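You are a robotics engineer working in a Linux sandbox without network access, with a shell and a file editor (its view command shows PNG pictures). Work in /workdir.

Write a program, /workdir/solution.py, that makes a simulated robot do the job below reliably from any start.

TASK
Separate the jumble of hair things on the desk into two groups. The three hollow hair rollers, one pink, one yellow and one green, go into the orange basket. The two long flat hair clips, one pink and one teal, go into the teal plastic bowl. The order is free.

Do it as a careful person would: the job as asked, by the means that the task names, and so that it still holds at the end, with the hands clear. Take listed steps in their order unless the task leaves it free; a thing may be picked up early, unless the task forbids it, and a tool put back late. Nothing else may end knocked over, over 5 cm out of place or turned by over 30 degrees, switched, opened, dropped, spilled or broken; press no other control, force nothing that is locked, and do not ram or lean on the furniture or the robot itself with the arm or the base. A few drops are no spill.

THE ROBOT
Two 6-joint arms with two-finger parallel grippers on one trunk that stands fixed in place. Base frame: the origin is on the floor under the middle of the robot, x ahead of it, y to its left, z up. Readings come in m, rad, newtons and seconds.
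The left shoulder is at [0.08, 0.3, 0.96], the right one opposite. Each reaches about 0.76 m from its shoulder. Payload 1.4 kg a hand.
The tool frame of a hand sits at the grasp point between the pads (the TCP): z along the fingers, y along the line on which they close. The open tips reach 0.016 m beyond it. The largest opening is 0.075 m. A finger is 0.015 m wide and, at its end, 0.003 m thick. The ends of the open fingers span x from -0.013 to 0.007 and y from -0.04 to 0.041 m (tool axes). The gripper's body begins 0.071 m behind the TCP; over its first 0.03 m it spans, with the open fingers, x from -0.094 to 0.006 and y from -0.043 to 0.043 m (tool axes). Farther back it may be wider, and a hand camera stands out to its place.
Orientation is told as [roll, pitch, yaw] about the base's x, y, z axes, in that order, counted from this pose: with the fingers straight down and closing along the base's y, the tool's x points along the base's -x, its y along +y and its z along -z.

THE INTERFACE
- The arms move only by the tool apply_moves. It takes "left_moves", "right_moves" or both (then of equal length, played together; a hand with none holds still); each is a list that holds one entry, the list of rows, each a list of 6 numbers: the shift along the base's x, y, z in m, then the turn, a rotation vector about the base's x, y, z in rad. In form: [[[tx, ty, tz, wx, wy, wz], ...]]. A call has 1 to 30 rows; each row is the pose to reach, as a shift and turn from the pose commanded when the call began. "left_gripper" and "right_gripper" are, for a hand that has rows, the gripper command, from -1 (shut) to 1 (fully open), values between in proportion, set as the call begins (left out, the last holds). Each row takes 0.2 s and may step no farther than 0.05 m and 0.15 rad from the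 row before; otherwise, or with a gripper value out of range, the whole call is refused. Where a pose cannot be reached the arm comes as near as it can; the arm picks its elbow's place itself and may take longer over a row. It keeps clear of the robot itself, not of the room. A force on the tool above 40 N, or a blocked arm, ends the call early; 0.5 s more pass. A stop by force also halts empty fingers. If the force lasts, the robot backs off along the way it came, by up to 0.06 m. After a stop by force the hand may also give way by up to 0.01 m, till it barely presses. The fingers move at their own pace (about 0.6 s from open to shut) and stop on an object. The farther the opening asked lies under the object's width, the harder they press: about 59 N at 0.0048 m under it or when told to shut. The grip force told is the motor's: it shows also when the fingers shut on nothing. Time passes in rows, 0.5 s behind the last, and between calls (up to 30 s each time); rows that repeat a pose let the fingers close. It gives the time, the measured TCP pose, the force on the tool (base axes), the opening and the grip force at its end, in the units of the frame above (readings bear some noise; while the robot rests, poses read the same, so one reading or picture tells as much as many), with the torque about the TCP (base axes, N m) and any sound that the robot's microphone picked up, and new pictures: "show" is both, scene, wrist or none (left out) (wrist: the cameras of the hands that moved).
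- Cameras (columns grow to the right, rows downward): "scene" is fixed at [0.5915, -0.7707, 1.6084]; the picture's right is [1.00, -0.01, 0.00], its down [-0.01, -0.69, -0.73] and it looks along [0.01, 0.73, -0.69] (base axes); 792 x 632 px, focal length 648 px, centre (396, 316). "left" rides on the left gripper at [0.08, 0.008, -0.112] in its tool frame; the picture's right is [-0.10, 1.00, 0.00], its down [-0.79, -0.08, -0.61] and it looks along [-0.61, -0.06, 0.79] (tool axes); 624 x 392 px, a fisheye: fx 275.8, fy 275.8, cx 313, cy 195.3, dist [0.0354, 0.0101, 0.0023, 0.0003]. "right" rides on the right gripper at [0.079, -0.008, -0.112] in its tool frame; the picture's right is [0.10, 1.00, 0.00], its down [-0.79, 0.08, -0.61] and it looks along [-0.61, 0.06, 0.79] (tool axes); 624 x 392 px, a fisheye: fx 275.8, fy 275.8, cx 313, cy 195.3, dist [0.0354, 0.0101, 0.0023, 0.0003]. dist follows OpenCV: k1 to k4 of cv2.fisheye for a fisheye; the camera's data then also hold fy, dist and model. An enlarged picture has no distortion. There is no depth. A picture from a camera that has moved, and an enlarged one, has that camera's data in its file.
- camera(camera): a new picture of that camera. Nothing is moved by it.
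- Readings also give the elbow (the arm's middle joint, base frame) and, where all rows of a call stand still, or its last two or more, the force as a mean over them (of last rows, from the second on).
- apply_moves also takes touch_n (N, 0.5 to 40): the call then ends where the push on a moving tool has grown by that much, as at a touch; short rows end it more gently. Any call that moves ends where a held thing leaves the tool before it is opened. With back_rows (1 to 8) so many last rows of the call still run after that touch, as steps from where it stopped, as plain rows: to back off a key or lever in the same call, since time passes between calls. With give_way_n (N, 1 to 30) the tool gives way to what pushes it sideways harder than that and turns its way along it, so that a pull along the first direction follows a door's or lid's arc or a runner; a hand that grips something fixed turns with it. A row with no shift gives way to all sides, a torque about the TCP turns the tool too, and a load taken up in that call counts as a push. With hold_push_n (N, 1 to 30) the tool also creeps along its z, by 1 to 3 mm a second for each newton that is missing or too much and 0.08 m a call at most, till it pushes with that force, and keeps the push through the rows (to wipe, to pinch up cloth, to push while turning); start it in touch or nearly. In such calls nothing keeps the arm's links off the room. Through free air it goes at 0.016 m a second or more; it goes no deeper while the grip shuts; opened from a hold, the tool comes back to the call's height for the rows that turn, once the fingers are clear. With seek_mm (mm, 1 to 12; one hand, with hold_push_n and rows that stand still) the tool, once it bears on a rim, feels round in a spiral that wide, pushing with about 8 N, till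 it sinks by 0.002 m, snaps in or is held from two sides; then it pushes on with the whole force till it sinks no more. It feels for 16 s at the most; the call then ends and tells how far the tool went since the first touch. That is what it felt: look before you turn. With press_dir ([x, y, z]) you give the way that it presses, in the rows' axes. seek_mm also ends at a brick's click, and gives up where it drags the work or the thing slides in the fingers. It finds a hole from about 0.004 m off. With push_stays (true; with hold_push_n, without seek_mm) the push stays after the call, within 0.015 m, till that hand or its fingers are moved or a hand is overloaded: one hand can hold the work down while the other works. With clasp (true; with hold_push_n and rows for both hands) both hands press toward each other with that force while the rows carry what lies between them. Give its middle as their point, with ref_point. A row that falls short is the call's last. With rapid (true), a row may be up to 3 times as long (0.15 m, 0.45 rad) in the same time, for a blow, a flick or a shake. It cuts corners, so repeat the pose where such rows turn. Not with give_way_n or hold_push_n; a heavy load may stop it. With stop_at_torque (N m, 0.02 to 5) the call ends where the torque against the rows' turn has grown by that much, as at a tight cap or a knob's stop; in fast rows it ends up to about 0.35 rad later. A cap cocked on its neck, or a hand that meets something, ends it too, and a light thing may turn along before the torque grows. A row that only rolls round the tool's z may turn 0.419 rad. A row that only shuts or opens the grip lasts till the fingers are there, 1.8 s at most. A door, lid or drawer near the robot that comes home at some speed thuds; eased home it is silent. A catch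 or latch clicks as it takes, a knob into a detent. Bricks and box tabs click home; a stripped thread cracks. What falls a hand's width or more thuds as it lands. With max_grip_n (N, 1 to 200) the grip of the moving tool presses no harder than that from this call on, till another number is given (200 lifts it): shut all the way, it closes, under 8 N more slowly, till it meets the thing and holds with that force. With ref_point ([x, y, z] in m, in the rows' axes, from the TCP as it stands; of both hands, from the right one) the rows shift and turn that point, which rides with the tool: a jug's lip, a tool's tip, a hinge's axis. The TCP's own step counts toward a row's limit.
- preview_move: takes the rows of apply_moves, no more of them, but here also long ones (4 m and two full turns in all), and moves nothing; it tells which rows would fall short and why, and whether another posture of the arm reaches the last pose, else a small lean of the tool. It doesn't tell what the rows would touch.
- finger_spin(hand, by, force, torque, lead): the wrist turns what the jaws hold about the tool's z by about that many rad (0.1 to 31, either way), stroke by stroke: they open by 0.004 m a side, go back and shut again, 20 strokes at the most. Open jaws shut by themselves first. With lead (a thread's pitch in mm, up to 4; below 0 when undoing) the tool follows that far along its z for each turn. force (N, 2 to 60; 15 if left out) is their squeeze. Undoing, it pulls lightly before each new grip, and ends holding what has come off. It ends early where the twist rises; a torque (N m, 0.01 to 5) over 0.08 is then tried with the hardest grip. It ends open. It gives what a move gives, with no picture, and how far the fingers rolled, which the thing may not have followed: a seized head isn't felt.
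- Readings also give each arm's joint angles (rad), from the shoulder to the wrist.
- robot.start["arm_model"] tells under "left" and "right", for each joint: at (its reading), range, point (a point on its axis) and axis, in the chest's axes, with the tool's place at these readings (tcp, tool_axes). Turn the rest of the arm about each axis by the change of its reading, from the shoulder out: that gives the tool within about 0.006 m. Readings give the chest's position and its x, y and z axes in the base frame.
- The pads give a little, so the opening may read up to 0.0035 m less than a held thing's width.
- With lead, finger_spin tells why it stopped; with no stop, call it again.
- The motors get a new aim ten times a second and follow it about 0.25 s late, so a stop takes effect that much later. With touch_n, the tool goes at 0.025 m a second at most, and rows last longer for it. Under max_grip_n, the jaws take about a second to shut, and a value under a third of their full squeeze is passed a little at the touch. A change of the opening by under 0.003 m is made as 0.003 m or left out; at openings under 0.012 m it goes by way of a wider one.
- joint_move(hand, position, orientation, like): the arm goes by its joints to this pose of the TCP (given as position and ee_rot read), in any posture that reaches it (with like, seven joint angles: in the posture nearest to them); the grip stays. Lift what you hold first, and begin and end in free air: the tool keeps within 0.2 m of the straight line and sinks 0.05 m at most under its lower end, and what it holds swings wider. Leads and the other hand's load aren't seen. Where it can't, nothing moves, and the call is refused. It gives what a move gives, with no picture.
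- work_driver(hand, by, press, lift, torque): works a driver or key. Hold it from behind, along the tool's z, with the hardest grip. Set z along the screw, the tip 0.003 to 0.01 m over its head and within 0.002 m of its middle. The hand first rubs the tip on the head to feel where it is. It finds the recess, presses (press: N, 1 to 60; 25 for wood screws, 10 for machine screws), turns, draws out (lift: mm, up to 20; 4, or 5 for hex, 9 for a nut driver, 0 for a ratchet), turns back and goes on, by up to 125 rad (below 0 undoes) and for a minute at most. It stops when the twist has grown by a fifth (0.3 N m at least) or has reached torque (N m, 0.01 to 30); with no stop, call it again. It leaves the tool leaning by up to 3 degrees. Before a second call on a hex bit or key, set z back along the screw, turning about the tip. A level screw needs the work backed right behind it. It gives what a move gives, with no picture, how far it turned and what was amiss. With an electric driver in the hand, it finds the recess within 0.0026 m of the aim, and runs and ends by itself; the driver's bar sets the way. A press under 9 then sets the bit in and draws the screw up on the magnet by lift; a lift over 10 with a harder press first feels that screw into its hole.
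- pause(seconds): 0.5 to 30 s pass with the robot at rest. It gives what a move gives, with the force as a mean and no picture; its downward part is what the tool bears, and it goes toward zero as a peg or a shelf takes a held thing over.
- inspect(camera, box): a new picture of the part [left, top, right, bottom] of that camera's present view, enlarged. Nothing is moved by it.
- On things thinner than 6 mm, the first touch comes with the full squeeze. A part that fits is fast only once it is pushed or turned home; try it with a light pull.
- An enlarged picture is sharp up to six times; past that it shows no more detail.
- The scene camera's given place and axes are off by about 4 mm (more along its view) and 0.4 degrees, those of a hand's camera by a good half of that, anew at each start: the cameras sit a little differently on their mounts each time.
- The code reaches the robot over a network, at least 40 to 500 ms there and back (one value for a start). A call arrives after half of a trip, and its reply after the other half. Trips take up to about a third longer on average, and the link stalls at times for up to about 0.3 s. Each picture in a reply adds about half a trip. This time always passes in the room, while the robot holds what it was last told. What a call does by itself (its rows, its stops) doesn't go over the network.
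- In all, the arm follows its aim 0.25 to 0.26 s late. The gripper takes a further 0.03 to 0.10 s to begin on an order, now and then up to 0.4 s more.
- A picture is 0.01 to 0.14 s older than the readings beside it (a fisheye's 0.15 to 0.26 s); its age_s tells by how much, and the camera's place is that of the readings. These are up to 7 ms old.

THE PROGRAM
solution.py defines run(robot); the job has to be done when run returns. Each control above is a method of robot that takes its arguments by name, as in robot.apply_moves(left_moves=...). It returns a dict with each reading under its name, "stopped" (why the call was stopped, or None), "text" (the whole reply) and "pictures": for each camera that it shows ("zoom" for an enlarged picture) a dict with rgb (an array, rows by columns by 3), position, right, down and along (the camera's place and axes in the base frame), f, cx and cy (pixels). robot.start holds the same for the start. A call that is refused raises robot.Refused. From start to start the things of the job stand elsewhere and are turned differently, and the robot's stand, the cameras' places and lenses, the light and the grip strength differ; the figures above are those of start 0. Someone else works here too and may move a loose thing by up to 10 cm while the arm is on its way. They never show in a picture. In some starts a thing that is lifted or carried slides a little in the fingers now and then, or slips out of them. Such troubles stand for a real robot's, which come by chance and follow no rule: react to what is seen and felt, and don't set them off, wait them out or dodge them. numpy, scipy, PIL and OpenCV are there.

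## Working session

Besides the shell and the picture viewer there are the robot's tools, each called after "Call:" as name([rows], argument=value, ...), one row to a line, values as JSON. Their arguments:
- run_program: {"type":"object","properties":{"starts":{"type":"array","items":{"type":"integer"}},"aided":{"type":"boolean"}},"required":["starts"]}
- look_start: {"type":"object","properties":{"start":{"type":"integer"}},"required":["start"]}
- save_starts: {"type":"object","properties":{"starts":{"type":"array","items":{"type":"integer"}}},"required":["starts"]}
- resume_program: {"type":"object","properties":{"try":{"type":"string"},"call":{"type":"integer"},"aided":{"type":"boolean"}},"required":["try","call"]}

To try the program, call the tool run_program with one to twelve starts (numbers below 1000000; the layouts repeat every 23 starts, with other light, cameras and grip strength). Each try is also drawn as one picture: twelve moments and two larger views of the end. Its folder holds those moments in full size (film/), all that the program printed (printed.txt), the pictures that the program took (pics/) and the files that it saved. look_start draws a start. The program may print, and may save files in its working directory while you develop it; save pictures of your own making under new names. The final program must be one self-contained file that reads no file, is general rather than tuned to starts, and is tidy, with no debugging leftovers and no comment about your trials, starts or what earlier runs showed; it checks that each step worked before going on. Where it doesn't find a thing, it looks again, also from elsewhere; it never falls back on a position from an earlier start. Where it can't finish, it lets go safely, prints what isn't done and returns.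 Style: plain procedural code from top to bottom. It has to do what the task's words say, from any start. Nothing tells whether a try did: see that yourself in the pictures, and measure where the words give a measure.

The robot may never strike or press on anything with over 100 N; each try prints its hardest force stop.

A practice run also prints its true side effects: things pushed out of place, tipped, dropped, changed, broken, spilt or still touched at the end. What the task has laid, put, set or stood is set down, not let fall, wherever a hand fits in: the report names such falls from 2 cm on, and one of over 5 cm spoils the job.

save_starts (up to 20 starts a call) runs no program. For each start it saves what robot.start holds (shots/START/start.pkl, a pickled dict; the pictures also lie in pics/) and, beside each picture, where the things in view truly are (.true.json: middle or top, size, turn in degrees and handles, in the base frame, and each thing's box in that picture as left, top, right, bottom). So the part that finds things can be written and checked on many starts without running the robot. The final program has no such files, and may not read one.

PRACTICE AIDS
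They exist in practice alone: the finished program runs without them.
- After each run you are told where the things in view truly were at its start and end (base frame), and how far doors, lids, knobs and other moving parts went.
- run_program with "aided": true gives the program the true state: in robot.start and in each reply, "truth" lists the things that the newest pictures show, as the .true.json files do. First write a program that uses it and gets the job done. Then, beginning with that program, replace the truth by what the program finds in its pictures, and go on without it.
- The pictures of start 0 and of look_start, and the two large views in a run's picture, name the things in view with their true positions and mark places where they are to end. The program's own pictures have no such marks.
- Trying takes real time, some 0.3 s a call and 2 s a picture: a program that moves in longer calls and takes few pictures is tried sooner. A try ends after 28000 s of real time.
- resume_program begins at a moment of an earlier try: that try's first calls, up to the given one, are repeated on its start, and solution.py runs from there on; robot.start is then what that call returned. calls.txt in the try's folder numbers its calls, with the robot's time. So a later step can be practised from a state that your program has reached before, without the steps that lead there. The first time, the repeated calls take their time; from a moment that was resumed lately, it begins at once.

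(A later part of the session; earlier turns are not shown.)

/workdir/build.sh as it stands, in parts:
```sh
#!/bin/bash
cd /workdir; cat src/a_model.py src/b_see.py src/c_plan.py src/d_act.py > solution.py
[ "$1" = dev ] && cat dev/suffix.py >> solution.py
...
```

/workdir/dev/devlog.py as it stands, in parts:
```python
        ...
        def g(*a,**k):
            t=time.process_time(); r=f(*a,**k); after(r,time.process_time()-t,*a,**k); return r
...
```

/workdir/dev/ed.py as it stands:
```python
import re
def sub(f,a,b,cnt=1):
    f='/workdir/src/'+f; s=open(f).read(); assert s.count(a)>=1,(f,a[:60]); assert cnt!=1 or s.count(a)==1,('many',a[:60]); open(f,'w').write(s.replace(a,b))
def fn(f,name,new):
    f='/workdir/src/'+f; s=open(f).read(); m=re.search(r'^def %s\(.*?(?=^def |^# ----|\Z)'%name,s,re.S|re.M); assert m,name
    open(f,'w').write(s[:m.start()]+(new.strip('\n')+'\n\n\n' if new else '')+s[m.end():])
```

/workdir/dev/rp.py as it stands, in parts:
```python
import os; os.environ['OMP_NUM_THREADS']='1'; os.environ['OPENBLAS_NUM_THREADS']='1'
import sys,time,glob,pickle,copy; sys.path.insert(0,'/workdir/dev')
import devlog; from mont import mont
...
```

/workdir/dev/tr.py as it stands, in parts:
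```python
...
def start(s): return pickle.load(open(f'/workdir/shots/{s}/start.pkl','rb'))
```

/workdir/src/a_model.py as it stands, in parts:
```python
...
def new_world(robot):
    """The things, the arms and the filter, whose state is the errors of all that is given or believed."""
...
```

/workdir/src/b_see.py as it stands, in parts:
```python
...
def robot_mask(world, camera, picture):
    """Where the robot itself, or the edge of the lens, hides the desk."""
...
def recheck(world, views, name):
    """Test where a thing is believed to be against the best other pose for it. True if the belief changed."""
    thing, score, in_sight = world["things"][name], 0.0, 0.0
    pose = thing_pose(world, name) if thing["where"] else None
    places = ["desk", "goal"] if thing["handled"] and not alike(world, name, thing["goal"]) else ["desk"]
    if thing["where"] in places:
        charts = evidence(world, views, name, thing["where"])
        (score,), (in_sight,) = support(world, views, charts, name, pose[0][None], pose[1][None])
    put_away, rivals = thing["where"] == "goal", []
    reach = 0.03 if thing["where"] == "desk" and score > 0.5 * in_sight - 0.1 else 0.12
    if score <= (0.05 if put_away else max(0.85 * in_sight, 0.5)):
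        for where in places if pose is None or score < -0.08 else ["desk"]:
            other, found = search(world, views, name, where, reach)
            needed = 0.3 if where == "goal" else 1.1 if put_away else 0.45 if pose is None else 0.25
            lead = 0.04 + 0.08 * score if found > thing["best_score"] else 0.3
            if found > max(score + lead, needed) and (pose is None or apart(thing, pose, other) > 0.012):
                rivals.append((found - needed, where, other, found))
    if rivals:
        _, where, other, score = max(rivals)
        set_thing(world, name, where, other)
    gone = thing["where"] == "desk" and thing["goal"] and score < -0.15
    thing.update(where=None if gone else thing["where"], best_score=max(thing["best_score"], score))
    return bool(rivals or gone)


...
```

Call:
save_starts(starts=[360,361,362,363,364,365,366,367,368,369,370,371,372,373,374,375,376,377,378,379])

```text
shots/360: start.pkl, pics/000_scene.true.json, pics/000_right.true.json, pics/000_left.true.json
shots/361: start.pkl, pics/000_scene.true.json, pics/000_right.true.json, pics/000_left.true.json
shots/362: start.pkl, pics/000_scene.true.json, pics/000_right.true.json, pics/000_left.true.json
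shots/363: start.pkl, pics/000_scene.true.json, pics/000_right.true.json, pics/000_left.true.json
shots/364: start.pkl, pics/000_scene.true.json, pics/000_right.true.json, pics/000_left.true.json
shots/365: start.pkl, pics/000_scene.true.json, pics/000_right.true.json, pics/000_left.true.json
shots/366: start.pkl, pics/000_scene.true.json, pics/000_right.true.json, pics/000_left.true.json
shots/367: start.pkl, pics/000_scene.true.json, pics/000_right.true.json, pics/000_left.true.json
shots/368: start.pkl, pics/000_scene.true.json, pics/000_right.true.json, pics/000_left.true.json
shots/369: start.pkl, pics/000_scene.true.json, pics/000_right.true.json, pics/000_left.true.json
shots/370: start.pkl, pics/000_scene.true.json, pics/000_right.true.json, pics/000_left.true.json
shots/371: start.pkl, pics/000_scene.true.json, pics/000_right.true.json, pics/000_left.true.json
shots/372: start.pkl, pics/000_scene.true.json, pics/000_right.true.json, pics/000_left.true.json
shots/373: start.pkl, pics/000_scene.true.json, pics/000_right.true.json, pics/000_left.true.json
shots/374: start.pkl, pics/000_scene.true.json, pics/000_right.true.json, pics/000_left.true.json
shots/375: start.pkl, pics/000_scene.true.json, pics/000_right.true.json, pics/000_left.true.json
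shots/376: start.pkl, pics/000_scene.true.json, pics/000_right.true.json, pics/000_left.true.json
shots/377: start.pkl, pics/000_scene.true.json, pics/000_right.true.json, pics/000_left.true.json
shots/378: start.pkl, pics/000_scene.true.json, pics/000_right.true.json, pics/000_left.true.json
shots/379: start.pkl, pics/000_scene.true.json, pics/000_right.true.json, pics/000_left.true.json
```

Call:
save_starts(starts=[380,381,382,383,384,385,386,387,388,389,390,391,392,393,394,395,396,397,398,399])

```text
shots/380: start.pkl, pics/000_scene.true.json, pics/000_right.true.json, pics/000_left.true.json
shots/381: start.pkl, pics/000_scene.true.json, pics/000_right.true.json, pics/000_left.true.json
shots/382: start.pkl, pics/000_scene.true.json, pics/000_right.true.json, pics/000_left.true.json
shots/383: start.pkl, pics/000_scene.true.json, pics/000_right.true.json, pics/000_left.true.json
shots/384: start.pkl, pics/000_scene.true.json, pics/000_right.true.json, pics/000_left.true.json
shots/385: start.pkl, pics/000_scene.true.json, pics/000_right.true.json, pics/000_left.true.json
shots/386: start.pkl, pics/000_scene.true.json, pics/000_right.true.json, pics/000_left.true.json
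shots/387: start.pkl, pics/000_scene.true.json, pics/000_right.true.json, pics/000_left.true.json
shots/388: start.pkl, pics/000_scene.true.json, pics/000_right.true.json, pics/000_left.true.json
shots/389: start.pkl, pics/000_scene.true.json, pics/000_right.true.json, pics/000_left.true.json
shots/390: start.pkl, pics/000_scene.true.json, pics/000_right.true.json, pics/000_left.true.json
shots/391: start.pkl, pics/000_scene.true.json, pics/000_right.true.json, pics/000_left.true.json
shots/392: start.pkl, pics/000_scene.true.json, pics/000_right.true.json, pics/000_left.true.json
shots/393: start.pkl, pics/000_scene.true.json, pics/000_right.true.json, pics/000_left.true.json
shots/394: start.pkl, pics/000_scene.true.json, pics/000_right.true.json, pics/000_left.true.json
shots/395: start.pkl, pics/000_scene.true.json, pics/000_right.true.json, pics/000_left.true.json
shots/396: start.pkl, pics/000_scene.true.json, pics/000_right.true.json, pics/000_left.true.json
shots/397: start.pkl, pics/000_scene.true.json, pics/000_right.true.json, pics/000_left.true.json
shots/398: start.pkl, pics/000_scene.true.json, pics/000_right.true.json, pics/000_left.true.json
shots/399: start.pkl, pics/000_scene.true.json, pics/000_right.true.json, pics/000_left.true.json
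```

```bash
cd /workdir/dev && python3 - <<'E'
import sys; sys.path.insert(0,'/workdir/dev')
from ed import *
sub('b_see.py','if found > thing["best_score"] else 0.3\n','if found > thing["best_score"] else 0.3 + 0.2 * max(score, 0)\n')
E
cat > t_cond.py <<'E'
from rp import *
class R: pass
o={}; names=['r/b','g','bright','clip%','grain','sharp','black']
for f in sorted(glob.glob('/workdir/shots/*/start.pkl')):
    rb=R(); rb.start=pickle.load(open(f,'rb')); w=new_world(rb)
    for c,p in rb.start['pictures'].items():
        im=np.asarray(p['rgb'],np.float32)/255; s=cv2.GaussianBlur(im,(0,0),0.7); b=robot_mask(w,c,p); k=b&(s.min(2)>0.04)&(s.max(2)<0.95); q=s[k]; g=np.median(q/q.mean(1,keepdims=True),0)
        y=im.mean(2); hi=np.abs(y-cv2.GaussianBlur(y,(0,0),1)); lo=np.abs(cv2.GaussianBlur(y,(0,0),2)-cv2.GaussianBlur(y,(0,0),5))
        o.setdefault('scene' if c=='scene' else 'hand',[]).append((g[0]/g[2],g[1],np.median(q),(im.max(2)>0.98).mean()*100,hi[k&(lo<0.004)].mean()*255,np.percentile(hi,99)/np.percentile(lo,99),np.percentile(y[60:-60,150:-150],1),f.split('/')[3]+c[0]))
for c,v in o.items():
    for i,n in enumerate(names):
        s=sorted(v,key=lambda x:x[i]); print(c,n,' '.join('%s:%.2f'%(x[-1],x[i]) for x in s[:4]),'| med %.2f |'%s[len(s)//2][i],' '.join('%s:%.2f'%(x[-1],x[i]) for x in s[-4:]))
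E
python3 t_cond.py
```

```text
scene r/b 38s:0.88 338s:0.91 200s:0.91 318s:0.92 | med 1.04 | 378s:1.23 335s:1.29 362s:1.32 333s:1.32
scene g 308s:0.95 20s:0.95 375s:0.96 4s:0.96 | med 0.98 | 359s:1.00 24s:1.00 301s:1.00 29s:1.01
scene bright 384s:0.24 358s:0.26 39s:0.26 209s:0.27 | med 0.33 | 30s:0.41 302s:0.41 28s:0.43 13s:0.43
scene clip% 399s:0.00 210s:0.07 32s:0.08 351s:0.10 | med 5.82 | 36s:12.71 39s:12.75 13s:16.80 30s:19.82
scene grain 108s:1.27 27s:1.42 13s:1.44 23s:1.49 | med 2.64 | 393s:4.85 341s:4.98 313s:5.22 318s:5.78
scene sharp 211s:0.69 210s:0.69 367s:0.71 23s:0.73 | med 1.12 | 22s:1.63 345s:1.64 315s:1.65 381s:1.70
scene black 216s:0.00 352s:0.00 313s:0.00 374s:0.00 | med 0.02 | 375s:0.05 394s:0.05 3s:0.05 325s:0.05
hand r/b 325l:0.78 9l:0.79 312r:0.80 341l:0.81 | med 1.03 | 354l:1.27 24r:1.33 392r:1.35 108r:1.63
hand g 108r:0.95 390r:0.95 347l:0.95 313l:0.96 | med 0.98 | 24l:1.00 25l:1.00 7l:1.00 341l:1.01
hand bright 319r:0.18 310r:0.19 201l:0.19 340l:0.19 | med 0.25 | 371l:0.33 213l:0.33 27r:0.34 5r:0.37
hand clip% 201l:0.00 202r:0.00 204l:0.00 206l:0.00 | med 0.81 | 335l:5.38 213l:6.20 5r:8.98 371l:9.31
hand grain 353l:0.67 374l:0.70 218l:0.73 325l:0.75 | med 1.40 | 9l:2.29 7r:2.30 6r:2.31 300r:2.42
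hand sharp 36l:0.35 374l:0.36 353l:0.36 315l:0.36 | med 0.71 | 388r:1.27 323r:1.28 300r:1.30 335r:1.35
hand black 319r:0.01 206r:0.02 310r:0.02 332r:0.02 | med 0.04 | 310l:0.08 5r:0.08 394l:0.09 371l:0.10
```

```bash
cd /workdir && ./build.sh dev && awk 'length>120' src/*.py && wc -l src/*.py solution.py && cat build.sh && cat src/a_model.py src/b_see.py
```

```text
1159 solution.py
   291 src/a_model.py
   390 src/b_see.py
   209 src/c_plan.py
   262 src/d_act.py
  1159 solution.py
  2311 total
#!/bin/bash
cd /workdir; cat src/a_model.py src/b_see.py src/c_plan.py src/d_act.py > solution.py
[ "$1" = dev ] && cat dev/suffix.py >> solution.py
[ "$2" = drops ] && echo "_DROPS = True" >> solution.py
python3 -c "import ast;ast.parse(open('/workdir/solution.py').read())"; wc -l solution.py
"""Sort the hair rollers into the orange basket and the hair clips into the teal bowl.

The things are found by colour and outline. One Kalman filter holds their poses together with the
errors of the cameras and of the arms' readings, so each look also calibrates the hand that looks.
Grasps, releases and paths are searched against a model of the hand and of what is on the desk.
Lengths are in m and angles in rad; a pose is a pair (position, rotation matrix).
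"""
import cv2
import numpy as np
from scipy.spatial.transform import Rotation

DESK = 0.843
DESK_AREA = np.array([[0.36, -0.68], [0.83, 0.68]])
HANDS = ("left", "right")
UP = np.array([0.0, 0.0, 1.0])
FINGERS_DOWN = np.diag([-1.0, 1.0, -1.0])
LOOKOUTS = [(0.45, 0.27, 1.07, 0.44), (0.54, 0.25, 1.08, 0.7), (0.46, 0.11, 1.08, 0.5)]  # x, y, z, tilt
STILL = [[[0.0] * 6]]
FULL_GAP = 0.075
GRIP_N = 20
LET_GO = 0.012  # how much wider than a thing the fingers open to release it
HOPELESS = 8  # a plan that costs more runs into something or is out of reach
LIFT = 0.6  # the share of the way of approach that a gripped thing is first lifted along

# Sections of a finger in the tool frame: z, least x, greatest x, thickness.
FINGER = [(0.0145, -0.006, 0.006, 0.003), (0.003, -0.013, 0.007, 0.004), (-0.013, -0.026, 0.008, 0.007),
          (-0.028, -0.043, 0.008, 0.015), (-0.045, -0.075, 0.009, 0.024), (-0.058, -0.09, 0.009, 0.026)]
PAD = [(-0.004, 0.013), (0.004, 0.013), (-0.01, 0), (0.004, 0), (-0.008, -0.015)]  # x, z of spots that grip
# Balls (x, y, z, radius) in the tool frame: the gripper's plate, its motor, the camera's rod, the camera.
HAND_BODY = np.array(
    [(x, y, -0.073, 0.015) for x in (-0.081, -0.056, -0.031, -0.006) for y in (-0.035, -0.012, 0.012, 0.035)]
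    + [(-0.044, 0, z, 0.031) for z in (-0.1, -0.125, -0.15, -0.175)] + [(-0.085, 0, -0.097, 0.015)]
    + [(x, 0, -0.119, 0.008) for x in np.arange(-0.008, 0.07, 0.015)]
    + [(0.088, y, -0.121, 0.018) for y in (-0.009, 0.009)])


# ---------------------------------------------------------------- the things

def lathe(profile, count=36):
    """Corners of a body of revolution with the given (radius, height) profile."""
    turn = np.arange(count) * 2 * np.pi / count
    return np.concatenate([np.c_[r * np.cos(turn), r * np.sin(turn), np.full(count, z)] for r, z in profile])


def prism(profile, width):
    """Corners of a prism with the given (x, z) profile."""
    return np.array([(x, y, z) for x, z in profile for y in (-width / 2, width / 2)])


def describe_things():
    """Each thing's colour and shape: convex parts for the cameras, balls and walls for the planner.

    Rollers and clips have their origin in the middle and their length along x; the rest stand on their origin.
    """
    things = {
        "basket": dict(kind="container", colour="orange",
                       parts=[lathe([(0.134, 0.1045), (0.132, 0.107), (0.125, 0.1)], 48),
                              lathe([(0.126, 0.1), (0.107, 0.024), (0.096, 0.008), (0.08, 0.0)])],
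                       wall=np.array([(0, 0.003), (0.078, 0.003), (0.094, 0.011), (0.104, 0.026),
                                      (0.123, 0.106), (0.135, 0.106)])),
        "bowl": dict(kind="container", colour="teal",
                     parts=[lathe([(0.0645, 0.059), (0.048, 0.0)]),
                            prism([(0.06, 0.051), (0.06, 0.056), (0.0995, 0.056), (0.0995, 0.051)], 0.026)],
                     wall=np.array([(0, 0.003), (0.046, 0.003), (0.062, 0.059), (0.0645, 0.059)])),
        "pin box": dict(kind="box", colour="blue",
                        parts=[prism([(-0.065, 0), (-0.065, 0.17), (0.065, 0.17), (0.065, 0)], 0.03)]),
    }
    for thing in things.values():
        thing.update(goal=None, rests=np.eye(3)[None])
    for colour, width in (("pink", 0.036), ("green", 0.04), ("yellow", 0.03)):
        rings = lathe([(width / 2 - 0.004, z) for z in (-0.0275, 0, 0.0275)], 8)[:, ::-1]
        things[colour + " roller"] = dict(
            kind="roller", colour=colour, goal="basket", width=width, balls=np.c_[rings, np.full(24, 0.004)],
            parts=[lathe([(width / 2, -0.031), (width / 2, 0.031)], 16)[:, ::-1]],
            rests=Rotation.from_euler("y", [[-np.pi / 2], [0]]).as_matrix())
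    for colour in ("pink", "teal"):
        balls = [(x, y, z, 0.003) for y in (-0.0035, 0.0035) for x, z in
                 [(x, -0.004) for x in np.linspace(-0.047, 0.047, 7)] + [(0, 0.001), (0.024, 0.004), (0.047, 0.011)]]
        things[colour + " clip"] = dict(
            kind="clip", colour=colour, goal="bowl", width=0.013, balls=np.array(balls),
            parts=[prism([(-0.05, -0.007), (-0.05, -0.003), (-0.022, 0.0025), (0.02, 0.006), (0.02, -0.007)], 0.013),
                   prism([(0, -0.007), (0, -0.004), (0.05, -0.004), (0.05, -0.007)], 0.013),
                   prism([(0.015, -0.003), (0.015, 0.0047), (0.05, 0.014), (0.05, 0.011)], 0.013)],
            rests=Rotation.from_euler("x", [[0], [np.pi / 2], [-np.pi / 2]]).as_matrix())
    for thing in things.values():
        # "where" is None (not found), "desk", "goal", or the hand that holds it.
        thing.update(corners=np.concatenate(thing["parts"]), blocks=[p for p in thing["parts"] if len(p) <= 10],
                     where=None, pose=None, best_score=0, handled=False, tries=0)
        thing["area"] = np.ptp(thing["corners"], axis=0)[:2].prod()
    return things


# ---------------------------------------------------------------- the arms

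def turned(rotvec):
    return Rotation.from_rotvec(rotvec).as_matrix()


def turn_between(first, second):
    return Rotation.from_matrix(second @ np.swapaxes(first, -1, -2)).as_rotvec()


def placed(points, position, rotation):
    """Points of a body at one pose or at each of a batch of poses."""
    return position[..., None, :] + points @ np.swapaxes(rotation, -1, -2)


def read_pose(reading, hand):
    return (np.array(reading[hand + "_position"]),
            Rotation.from_euler("xyz", reading[hand + "_ee_rot"]).as_matrix() @ FINGERS_DOWN)


def picture_pose(picture):
    axes = np.column_stack([picture["right"], picture["down"], picture["along"]])
    return np.array(picture["position"]), Rotation.from_matrix(axes).as_matrix()


def describe_arm(start, hand):
    """Link lengths, joint limits and the camera's mount, from what the robot tells of itself."""
    model, chest = start["arm_model"][hand], np.array(start["chest position"])
    point, roll_axis = np.array(model["point"]) + chest, np.array(model["axis"][6])
    wrist = point[6] + roll_axis * ((point[5] - point[6]) @ roll_axis)
    upper, fore = point[3] - point[1], point[4] - point[3]
    straight = model["at"][3] - np.arccos(upper @ fore / np.linalg.norm(upper) / np.linalg.norm(fore))
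    limits = np.delete(model["range"], 2, axis=0) + [0.07, -0.07]
    limits[0], limits[2, 0], limits[4] = (-1.3, 1.3), straight + 0.28, (-1.2, 1.2)
    position, rotation = read_pose(start, hand)
    eye, axes = picture_pose(start["pictures"][hand])
    return dict(base=np.r_[point[0, :2], point[1, 2]], shoulder=np.linalg.norm((point[1] - point[0])[:2]),
                upper=np.linalg.norm(upper), fore=np.linalg.norm(fore), link=np.linalg.norm(wrist - point[4]),
                wrist=np.array(model["tool_axes"]) @ (wrist - chest - model["tcp"]), straight=straight,
                limits=limits, mount=((eye - position) @ rotation, rotation.T @ axes))


def arm_points(arm, joints):
    """Shoulder, elbow, forearm's end and wrist for joints (swing, shoulder, elbow, pitch, yaw, roll)."""
    swing, lift, elbow, pitch = np.moveaxis(joints[..., :4], -1, 0)
    slope = np.stack([np.full_like(lift, np.pi / 2), lift, lift + elbow - arm["straight"], lift + elbow + pitch], -1)
    length = np.array([arm["shoulder"], arm["upper"], arm["fore"], arm["link"]])
    out, up = np.cumsum(length * np.sin(slope), -1), np.cumsum(length * np.cos(slope), -1)
    return arm["base"] + np.stack([out * np.cos(swing)[..., None], out * np.sin(swing)[..., None], up], -1)


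def forward(arm, joints):
    flat = joints.reshape(-1, 6)
    rotation = (Rotation.from_euler("ZY", np.c_[flat[:, 0], flat[:, 1:4].sum(1)]).as_matrix()
                @ Rotation.from_euler("XZ", -flat[:, 4:]).as_matrix()).reshape(joints.shape[:-1] + (3, 3))
    return arm_points(arm, joints)[..., 3, :] - rotation @ arm["wrist"], rotation


def inverse(arm, position, rotation):
    """Joints for a tool pose; the elbow comes out straight where the pose is too far away."""
    wrist = position + rotation @ arm["wrist"] - arm["base"]
    swing = np.arctan2(wrist[..., 1], wrist[..., 0])
    out = np.stack([np.cos(swing), np.sin(swing), np.zeros_like(swing)], -1)
    along = rotation[..., 2]
    slope = np.arctan2((along * out).sum(-1), along[..., 2]) % (2 * np.pi)
    yaw = np.arcsin(np.clip((along * np.cross(UP, out)).sum(-1), -1, 1))
    across = out * np.cos(slope)[..., None] - UP * np.sin(slope)[..., None]
    roll = np.arctan2((rotation[..., 1] * across).sum(-1), (rotation[..., 0] * across).sum(-1))
    reach = (wrist * out).sum(-1) - arm["shoulder"] - arm["link"] * np.sin(slope)
    rise = wrist[..., 2] - arm["link"] * np.cos(slope)
    upper, fore = arm["upper"], arm["fore"]
    bend = np.arccos(np.clip((reach ** 2 + rise ** 2 - upper ** 2 - fore ** 2) / (2 * upper * fore), -1, 1))
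    lift = np.arctan2(reach, rise) - np.arctan2(fore * np.sin(bend), upper + fore * np.cos(bend))
    elbow = bend + arm["straight"]
    return np.stack([swing, lift, elbow, slope - lift - elbow, yaw, roll], -1)


def hand_balls(gap):
    """Balls that fill the hand, in the tool frame, with the fingers that far apart."""
    steps = [0, 0.5, 1, 1.25, 1.5, 1.75, 2, 2.5, 3, 3.5, 4, 5]
    sections = zip(*[np.interp(steps, range(len(FINGER)), column) for column in zip(*FINGER)])
    fingers = [(x, side * (gap + thick) / 2, z, thick / 2) for z, back, front, thick in sections for side in (-1, 1)
               for x in np.linspace(back + thick / 2, front - thick / 2, 3 if z > -0.01 else 4)]
    return np.vstack([fingers, HAND_BODY])


def link_balls(arm, joints):
    """Centres and radii of balls that fill the arm from the shoulder to the wrist."""
    shoulder, elbow, end, wrist = np.moveaxis(arm_points(arm, joints), -2, 0)
    side = np.stack([-np.sin(joints[..., 0]), np.cos(joints[..., 0]), np.zeros(joints.shape[:-1])], -1)
    motor = np.cross((wrist - end) / arm["link"], side)
    knuckle = elbow + 0.05 * np.cross((end - elbow) / arm["fore"], side)
    centres = ([wrist + 0.05 * motor, wrist + 0.075 * motor, (wrist + end) / 2 + 0.04 * motor]
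               + [a + t * (b - a) for a, b in ((end, knuckle), (elbow, shoulder)) for t in np.arange(6) / 5])
    return np.stack(centres, -2), np.full(len(centres), 0.042)


# ---------------------------------------------------------------- what is believed

def new_world(robot):
    """The things, the arms and the filter, whose state is the errors of all that is given or believed."""
    things = describe_things()
    # Scene camera: shift, turn. Arm: joint offsets, base shift, camera shift, camera turn. Thing: shift, turn.
    spreads = {"scene": [0.006] * 3 + [0.008] * 3}
    drifts = {"scene": [0.0002] * 6}
    for hand in HANDS:
        spreads[hand] = [0.015, 0.025, 0.025, 0.04, 0.03, 0.05] + [0.01] * 3 + [0.002] * 3 + [0.004] * 3
        drifts[hand] = [0.001] * 3 + [0.003] * 3 + [0.001] * 3 + [0] * 6
    for name in things:
        spreads[name], drifts[name] = [0.01] * 6, [0.0007, 0.0007, 0, 0, 0, 0.01]
    ends = np.cumsum([len(spread) for spread in spreads.values()])
    world = dict(robot=robot, things=things, arms={hand: describe_arm(robot.start, hand) for hand in HANDS},
                 scene=picture_pose(robot.start["pictures"]["scene"]), random=np.random.default_rng(0),
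                 slots={name: np.arange(end - len(spreads[name]), end) for name, end in zip(spreads, ends)},
                 state=np.zeros(ends[-1]), cov=np.diag(np.concatenate(list(spreads.values())) ** 2),
                 drift=np.concatenate(list(drifts.values())))
    note_reading(world, robot.start)
    return world


def note_reading(world, reading):
    for hand, arm in world["arms"].items():
        arm.update(joints=inverse(arm, *read_pose(reading, hand)), gap=reading[hand + "_finger_gap"],
                   force=np.array(reading[hand + "_ft_force"]))


def errors(world, name):
    return world["state"][world["slots"][name]]


def true_joints(world, hand):
    return world["arms"][hand]["joints"] + errors(world, hand)[:6]


def true_arm(world, hand):
    """The arm as calibrated. Its joints are the read ones plus their offsets."""
    arm, error = world["arms"][hand], errors(world, hand)
    limits = arm["limits"] + error[:6, None]
    limits[2, 0] = max(limits[2, 0], arm["straight"] + 0.2)
    return dict(arm, base=arm["base"] + error[6:9], limits=limits)


def hand_pose(world, hand):
    return forward(true_arm(world, hand), true_joints(world, hand))


def camera_pose(world, camera):
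    error = errors(world, camera)
    if camera == "scene":
        return world["scene"][0] + error[:3], turned(error[3:]) @ world["scene"][1]
    (position, rotation), (eye, axes) = hand_pose(world, camera), world["arms"][camera]["mount"]
    return position + rotation @ (eye + error[9:12]), rotation @ turned(error[12:]) @ axes


def own_pose(world, name):
    """A thing's pose in the base frame or, while it is held, in the tool frame."""
    (position, rotation), error = world["things"][name]["pose"], errors(world, name)
    return position + error[:3], turned(error[3:]) @ rotation


def thing_pose(world, name):
    position, rotation = own_pose(world, name)
    if world["things"][name]["where"] not in HANDS:
        return position, rotation
    tcp, tool = hand_pose(world, world["things"][name]["where"])
    return tcp + tool @ position, tool @ rotation


def set_thing(world, name, where, pose):
    """Start a thing's estimate afresh, loose in the ways in which it can move there."""
    spread = [0.0015, 0.0005, 0.0015, 0.01, 0.04, 0.01] if where in HANDS else [0.008, 0.008, 0.0005, 0.01, 0.01, 0.15]
    slots = world["slots"][name]
    world["things"][name].update(where=where, pose=pose)
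    world["state"][slots] = world["cov"][slots, :] = world["cov"][:, slots] = 0
    world["cov"][slots, slots] = np.square(spread)


def known(world):
    return [name for name, thing in world["things"].items() if thing["where"]]


def held_by(world, hand):
    return next((name for name, thing in world["things"].items() if thing["where"] == hand), None)
< truncated lines 289-435 >
...{world["things"][name]["colour"], world["things"][other]["colour"]}
    return len(colours) == 1 or colours == {"yellow", "orange"}


def outline_misses(parts, eye, edge, outward, slack):
    """How far edge rays pass outside a thing's outline (rad), with the outline's normal and distance there."""
    found = []
    for part in parts:
        distance = np.linalg.norm(part - eye, axis=1)
        toward = (part - eye) / distance[:, None]
        middle = toward.mean(0) / np.linalg.norm(toward.mean(0))
        flat = toward @ np.linalg.svd(middle[None])[2][1:].T / np.maximum(toward @ middle, 0.02)[:, None]
        ring = cv2.convexHull(flat.astype(np.float32), returnPoints=False)[:, 0]
        normals = np.cross(toward[ring], toward[np.roll(ring, 1)])
        normals *= -np.sign(normals @ middle)[:, None] / (np.linalg.norm(normals, axis=1, keepdims=True) + 1e-12)
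        side = ((edge + slack * outward) @ normals.T).argmax(1)
        first, second = ring[side], ring[side - 1]
        to_first, to_second = (np.linalg.norm(edge - toward[end], axis=1) for end in (first, second))
        depth = (distance[first] * to_second + distance[second] * to_first) / (to_first + to_second + 1e-12)
        found.append(np.c_[(edge * normals[side]).sum(1), normals[side], depth, (edge @ normals.T).max(1)])
    found = np.array(found)
    found = found[found[..., 5].argmin(0), np.arange(len(edge))]
    return found[:, 0], found[:, 1:4], found[:, 4]


def sensitivity(world, pose_of, name, owners):
    """A pose, and its motion (shift at the base's origin, turn) for each entry of the filter's state."""
    position, rotation = pose_of(world, name)
    motion = np.zeros((6, len(world["state"])))
    for slot in np.concatenate([world["slots"][owner] for owner in owners if owner in world["slots"]]):
        world["state"][slot] += 1e-5
        moved, rotated = pose_of(world, name)
        world["state"][slot] -= 1e-5
        turn = (rotated @ rotation.T)[[2, 0, 1], [1, 2, 0]]
        motion[:, slot] = np.r_[moved - position - np.cross(turn, position), turn] / 1e-5
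    return position, rotation, motion


def usable_edges(world, view):
    """For each thing outside the containers, the edges of its colour that no other thing can have made."""
    eye, things = camera_pose(world, view["camera"])[0], world["things"]
    distance = {name: np.linalg.norm(thing_pose(world, name)[0] - eye)
                for name in known(world) if things[name]["where"] != "goal"}
    cover = {name: grown(silhouette(world, view, name), 3) for name in distance}
    edges = {}
    for name in distance:
        pixels, edge, outward = view["edges"][things[name]["colour"]]
        keep = np.ones(len(pixels), bool)
        for other in set(distance) - {name}:
            if (distance[other] < distance[name] or things[name]["where"] in HANDS
                    or things[name]["goal"] and alike(world, name, other)):
                keep &= ~cover[other][pixels[:, 1], pixels[:, 0]]
        if keep.any():
            edges[name] = edge[keep], outward[keep]
    return edges


def fit_outlines(world, views):
    """The filter's update: lay the things' outlines on the colour edges, with a gate that narrows."""
    prior, cov = world["state"].copy(), world["cov"]
    prior_weight = np.linalg.inv(cov)
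    for step, slack in enumerate(np.geomspace(2.5, 0.02, 12)):
        if step % 4 == 0:
            edges = [usable_edges(world, view) for view in views]
            motions = {name: sensitivity(world, thing_pose, name, (name, world["things"][name]["where"]))[2]
                       for name in known(world)}
        weight, pull = prior_weight.copy(), prior_weight @ (prior - world["state"])
        for view, usable in zip(views, edges):
            eye, axes, camera_motion = sensitivity(world, camera_pose, view["camera"], (view["camera"],))
            for name, (edge, outward) in usable.items():
                thing, pose = world["things"][name], thing_pose(world, name)
                edge, outward = edge @ axes.T, outward @ axes.T
                parts = [placed(part, *pose) for part in thing["parts"]]
                miss, normal, depth = outline_misses(parts, eye, edge, outward, 0.01 * slack)
                point = eye + edge * depth[:, None]
                slope = np.c_[normal, np.cross(point, normal)] / depth[:, None] @ (camera_motion - motions[name])
                noise = np.hypot(0.6 / view["picture"]["f"], 0.0005 / depth)
                gate = np.maximum(2.5 * noise, slack * np.sqrt((slope @ cov * slope).sum(1)))
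                trust = np.maximum(1 - (miss / gate / 2) ** 2, 0) ** 2 * ((normal * outward).sum(1) > 0.7)
                if thing["kind"] == "container":  # their feet lie in deep shade
                    trust *= point[:, 2] > DESK + 0.025
                if thing["where"] in HANDS:  # only an end that sticks out of the fingers' shade tells of a slide
                    tcp, tool = hand_pose(world, thing["where"])
                    trust *= (np.abs(normal @ tool[:, 1]) < 0.7) * (((point - tcp) @ tool)[:, ::2].max(1) > 0.014)
                trust *= 1 / max(3, trust.sum() / 16) / (gate / 2.5) ** 2
                weight += slope.T @ (slope * trust[:, None])
                pull -= slope.T @ (miss * trust)
        world["state"] += np.linalg.solve(weight, pull)
    world["cov"] = np.linalg.inv(weight)


def evidence(world, views, name, where):
    """For each view a map of what speaks for (1) or against (-1) the thing, in such a place, covering a pixel."""
    things, charts = world["things"], []
    thing = things[name]
    for view in views:
        if where == "goal":
            inside = mouth(world, view, thing["goal"])
            coloured = view["patches"][thing["colour"]] & inside
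            against = view["masks"][things[thing["goal"]]["colour"]] & ~grown(coloured | ~inside, 2)
        else:
            coloured, against = view["patches"][thing["colour"]].copy(), ~view["blind"]
            for other in set(known(world)) - {name}:
                cover = grown(silhouette(world, view, other), 2)
                against &= ~cover
                if alike(world, name, other):
                    coloured &= ~cover
                elif other == thing["goal"]:
                    coloured &= ~(cover if thing["handled"] else mouth(world, view, other))
        charts.append(np.where(coloured, 1, -1 * against).astype(np.float32))
    return charts


def support(world, views, charts, name, positions, rotations):
    """For a batch of poses: how well the colour fills the thing's silhouette and ends there, and how much is in sight.

    Both are summed over the views; one that shows the thing's whole side adds about 1.
    """
    thing = world["things"][name]
    joins = np.cumsum([len(part) for part in thing["parts"]])[:-1]
    score, in_sight = np.zeros(len(positions)), np.zeros(len(positions))
    for view, chart in zip(views, charts):
        camera = camera_pose(world, view["camera"])
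        for n, pixels in enumerate(project(view["picture"], camera, placed(thing["corners"], positions, rotations))):
            low, high, offset = pixels.min(0), pixels.max(0), positions[n] - camera[0]
            if np.any(high < 0) or np.any(low > chart.shape[::-1]) or offset @ camera[1][:, 2] < 0:
                continue
            cell = (high - low).max() / 56
            origin = (low + high) / 2 - 40 * cell
            inside = np.zeros((80, 80), np.uint8)
            for part in np.split(((pixels - origin) / cell * 16).astype(np.int32), joins):
                cv2.fillConvexPoly(inside, cv2.convexHull(part), 1, shift=4)
            around = grown(inside, int(0.22 * np.sqrt(np.count_nonzero(inside)))) & (inside == 0)
            patch = cv2.warpAffine(chart, np.c_[np.eye(2) * cell, origin - 0.5], (80, 80),
                                   flags=cv2.INTER_LINEAR | cv2.WARP_INVERSE_MAP)
            share = (cell * np.linalg.norm(offset) / view["picture"]["f"]) ** 2 / thing["area"]
            gain = share * (patch[inside > 0].sum() - np.maximum(patch[around], 0).sum())
            # A view that speaks against the pose counts less, for something unknown may be in the way.
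            weight = 1 if gain > 0 else 0.4
            score[n] += weight * gain
            in_sight[n] += weight * share * np.count_nonzero(patch[inside > 0])
    return score, in_sight


def search(world, views, name, where, reach):
    """The best resting pose for a thing on the desk or in its container, and its support.

    A thing that was seen before is unlikely to have gone farther than the reach.
    """
    thing, charts, spots = world["things"][name], evidence(world, views, name, where), []
    size = np.ptp(thing["corners"], axis=0)
    for view, chart in zip(views, charts):
        eye, axes = camera_pose(world, view["camera"])
        _, _, stats, middles = cv2.connectedComponentsWithStats((chart > 0).astype(np.uint8))
        for area, ray in zip(stats[1:, cv2.CC_STAT_AREA], rays(view["picture"], middles[1:]) @ axes.T):
            depth = (DESK + size[2] / 2 - eye[2]) / min(ray[2], -1e-3)
            spot, share = (eye + depth * ray)[:2], area * (depth / view["picture"]["f"]) ** 2 / thing["area"]
            if share > 0.15 and np.all(spot > DESK_AREA[0] - 0.03) and np.all(spot < DESK_AREA[1] + 0.03):
                spots.append(spot)

    def poses(guess, rest):
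        x, y, yaw, lift, slant = guess.T
        rotation = Rotation.from_euler("ZY", np.c_[yaw, slant]).as_matrix() @ thing["rests"][rest]
        return np.c_[x, y, DESK + lift - (rotation[:, 2] @ thing["corners"].T).min(1)], rotation

    def cost(guess, rest):
        # Of two that look alike, the farther one is the image in the mirror.
        unlikely = np.maximum(guess[:, 0] - 0.75, 0)
        if thing["pose"]:
            excess = np.maximum(np.linalg.norm(guess[:, :2] - thing_pose(world, name)[0][:2], axis=1) - reach, 0)
            unlikely += np.minimum(60 * excess, min(thing["best_score"], 1.2)) + 3 * excess * thing["handled"]
        share = 1 if rest == 0 else 0.95 if thing["handled"] else 0.7
        return unlikely - share * support(world, views, charts, name, *poses(guess, rest))[0]

    lift, slant = (0.035, 0.6) if where == "goal" and thing["kind"] == "clip" else (0, 0)
    bounds = np.r_[DESK_AREA[0], -7, 0, -slant], np.r_[DESK_AREA[1], 7, lift, slant]
    step = np.array([0.004 + 0.05 * size[0]] * 2 + [0.25, lift / 3, slant / 3])
    best = None, 0.0
    for spot in spots:
        for rest in range(len(thing["rests"])):
            pool = world["random"].uniform(*bounds, (80, 5))
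            pool[:, :2] = np.clip(spot + world["random"].normal(size=(80, 2)) * 1.5 * step[:2], *DESK_AREA)
            # The outline says little about which end is which, so the other way round is tried as well.
            for _ in range(2):
                guess, value = minimise(world, lambda g: cost(g, rest), pool, step, bounds, rounds=7, parents=5)
                if -value > best[1]:
                    best = tuple(part[0] for part in poses(guess[None], rest)), -value
                if -value < max(best[1] - 0.4, 0.15):
                    break
                turns = [np.pi] if thing["goal"] else np.linspace(0, 2 * np.pi, 48)
                pool = np.array([[*guess[:2], (guess[2] + turn) % (2 * np.pi), *guess[3:]] for turn in turns])
    return best


def apart(thing, pose, other):
    """How far two poses of a thing lie apart, taking those that look alike as the same."""
    distances = np.linalg.norm(placed(thing["corners"], *pose)[:, None] - placed(thing["corners"], *other), axis=2)
    return max(distances.min(0).max(), distances.min(1).max())


def recheck(world, views, name):
    """Test where a thing is believed to be against the best other pose for it. True if the belief changed."""
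    thing, score, in_sight = world["things"][name], 0.0, 0.0
    pose = thing_pose(world, name) if thing["where"] else None
    places = ["desk", "goal"] if thing["handled"] and not alike(world, name, thing["goal"]) else ["desk"]
    if thing["where"] in places:
        charts = evidence(world, views, name, thing["where"])
        (score,), (in_sight,) = support(world, views, charts, name, pose[0][None], pose[1][None])
    put_away, rivals = thing["where"] == "goal", []
    reach = 0.03 if thing["where"] == "desk" and score > 0.5 * in_sight - 0.1 else 0.12
    if score <= (0.05 if put_away else max(0.85 * in_sight, 0.5)):
        for where in places if pose is None or score < -0.08 else ["desk"]:
            other, found = search(world, views, name, where, reach)
            needed = 0.3 if where == "goal" else 1.1 if put_away else 0.45 if pose is None else 0.25
            lead = 0.04 + 0.08 * score if found > thing["best_score"] else 0.3 + 0.2 * max(score, 0)
            if found > max(score + lead, needed) and (pose is None or apart(thing, pose, other) > 0.012):
                rivals.append((found - needed, where, other, found))
    if rivals:
        _, where, other, score = max(rivals)
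        set_thing(world, name, where, other)
    gone = thing["where"] == "desk" and thing["goal"] and score < -0.15
    thing.update(where=None if gone else thing["where"], best_score=max(thing["best_score"], score))
    return bool(rivals or gone)


def allow_for_drift(world):
    """Between looks all errors wander a little, and a held thing may sink or swing between the pads."""
    world["cov"] += np.diag(world["drift"] ** 2)
    for hand in HANDS:
        name = held_by(world, hand)
        if name:
            sink = 0.003 * np.r_[hand_pose(world, hand)[1][2] * [1, 0, 1], 0, 0, 0]
            swing = 0.06 * np.r_[np.cross([0, 1, 0], own_pose(world, name)[0]), 0, 1, 0]
            world["cov"][np.ix_(*[world["slots"][name]] * 2)] += np.outer(sink, sink) + np.outer(swing, swing)


def absorb(world, pictures):
    """Bring the beliefs up to date with new pictures; gives the things whose belief had to be replaced."""
    allow_for_drift(world)
    things, state, cov = world["things"], world["state"].copy(), world["cov"].copy()
    views = [new_view(world, camera, picture) for camera, picture in pictures.items()]
    fit_outlines(world, views)
    changed = []
    for name, thing in things.items():
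        before = thing_pose(world, name)[0] if thing["where"] else None
        if thing["where"] in HANDS or not recheck(world, views, name):
            continue
        changed.append(name)
        for rider in things:
            if things[rider]["goal"] == name and things[rider]["where"] == "goal":
                position, rotation = thing_pose(world, rider)
                set_thing(world, rider, "goal", (position + thing_pose(world, name)[0] - before, rotation))
    if changed:
        world.update(state=state, cov=cov)
        for name in changed:
            set_thing(world, name, things[name]["where"], things[name]["pose"])
        fit_outlines(world, views)
    return changed
```

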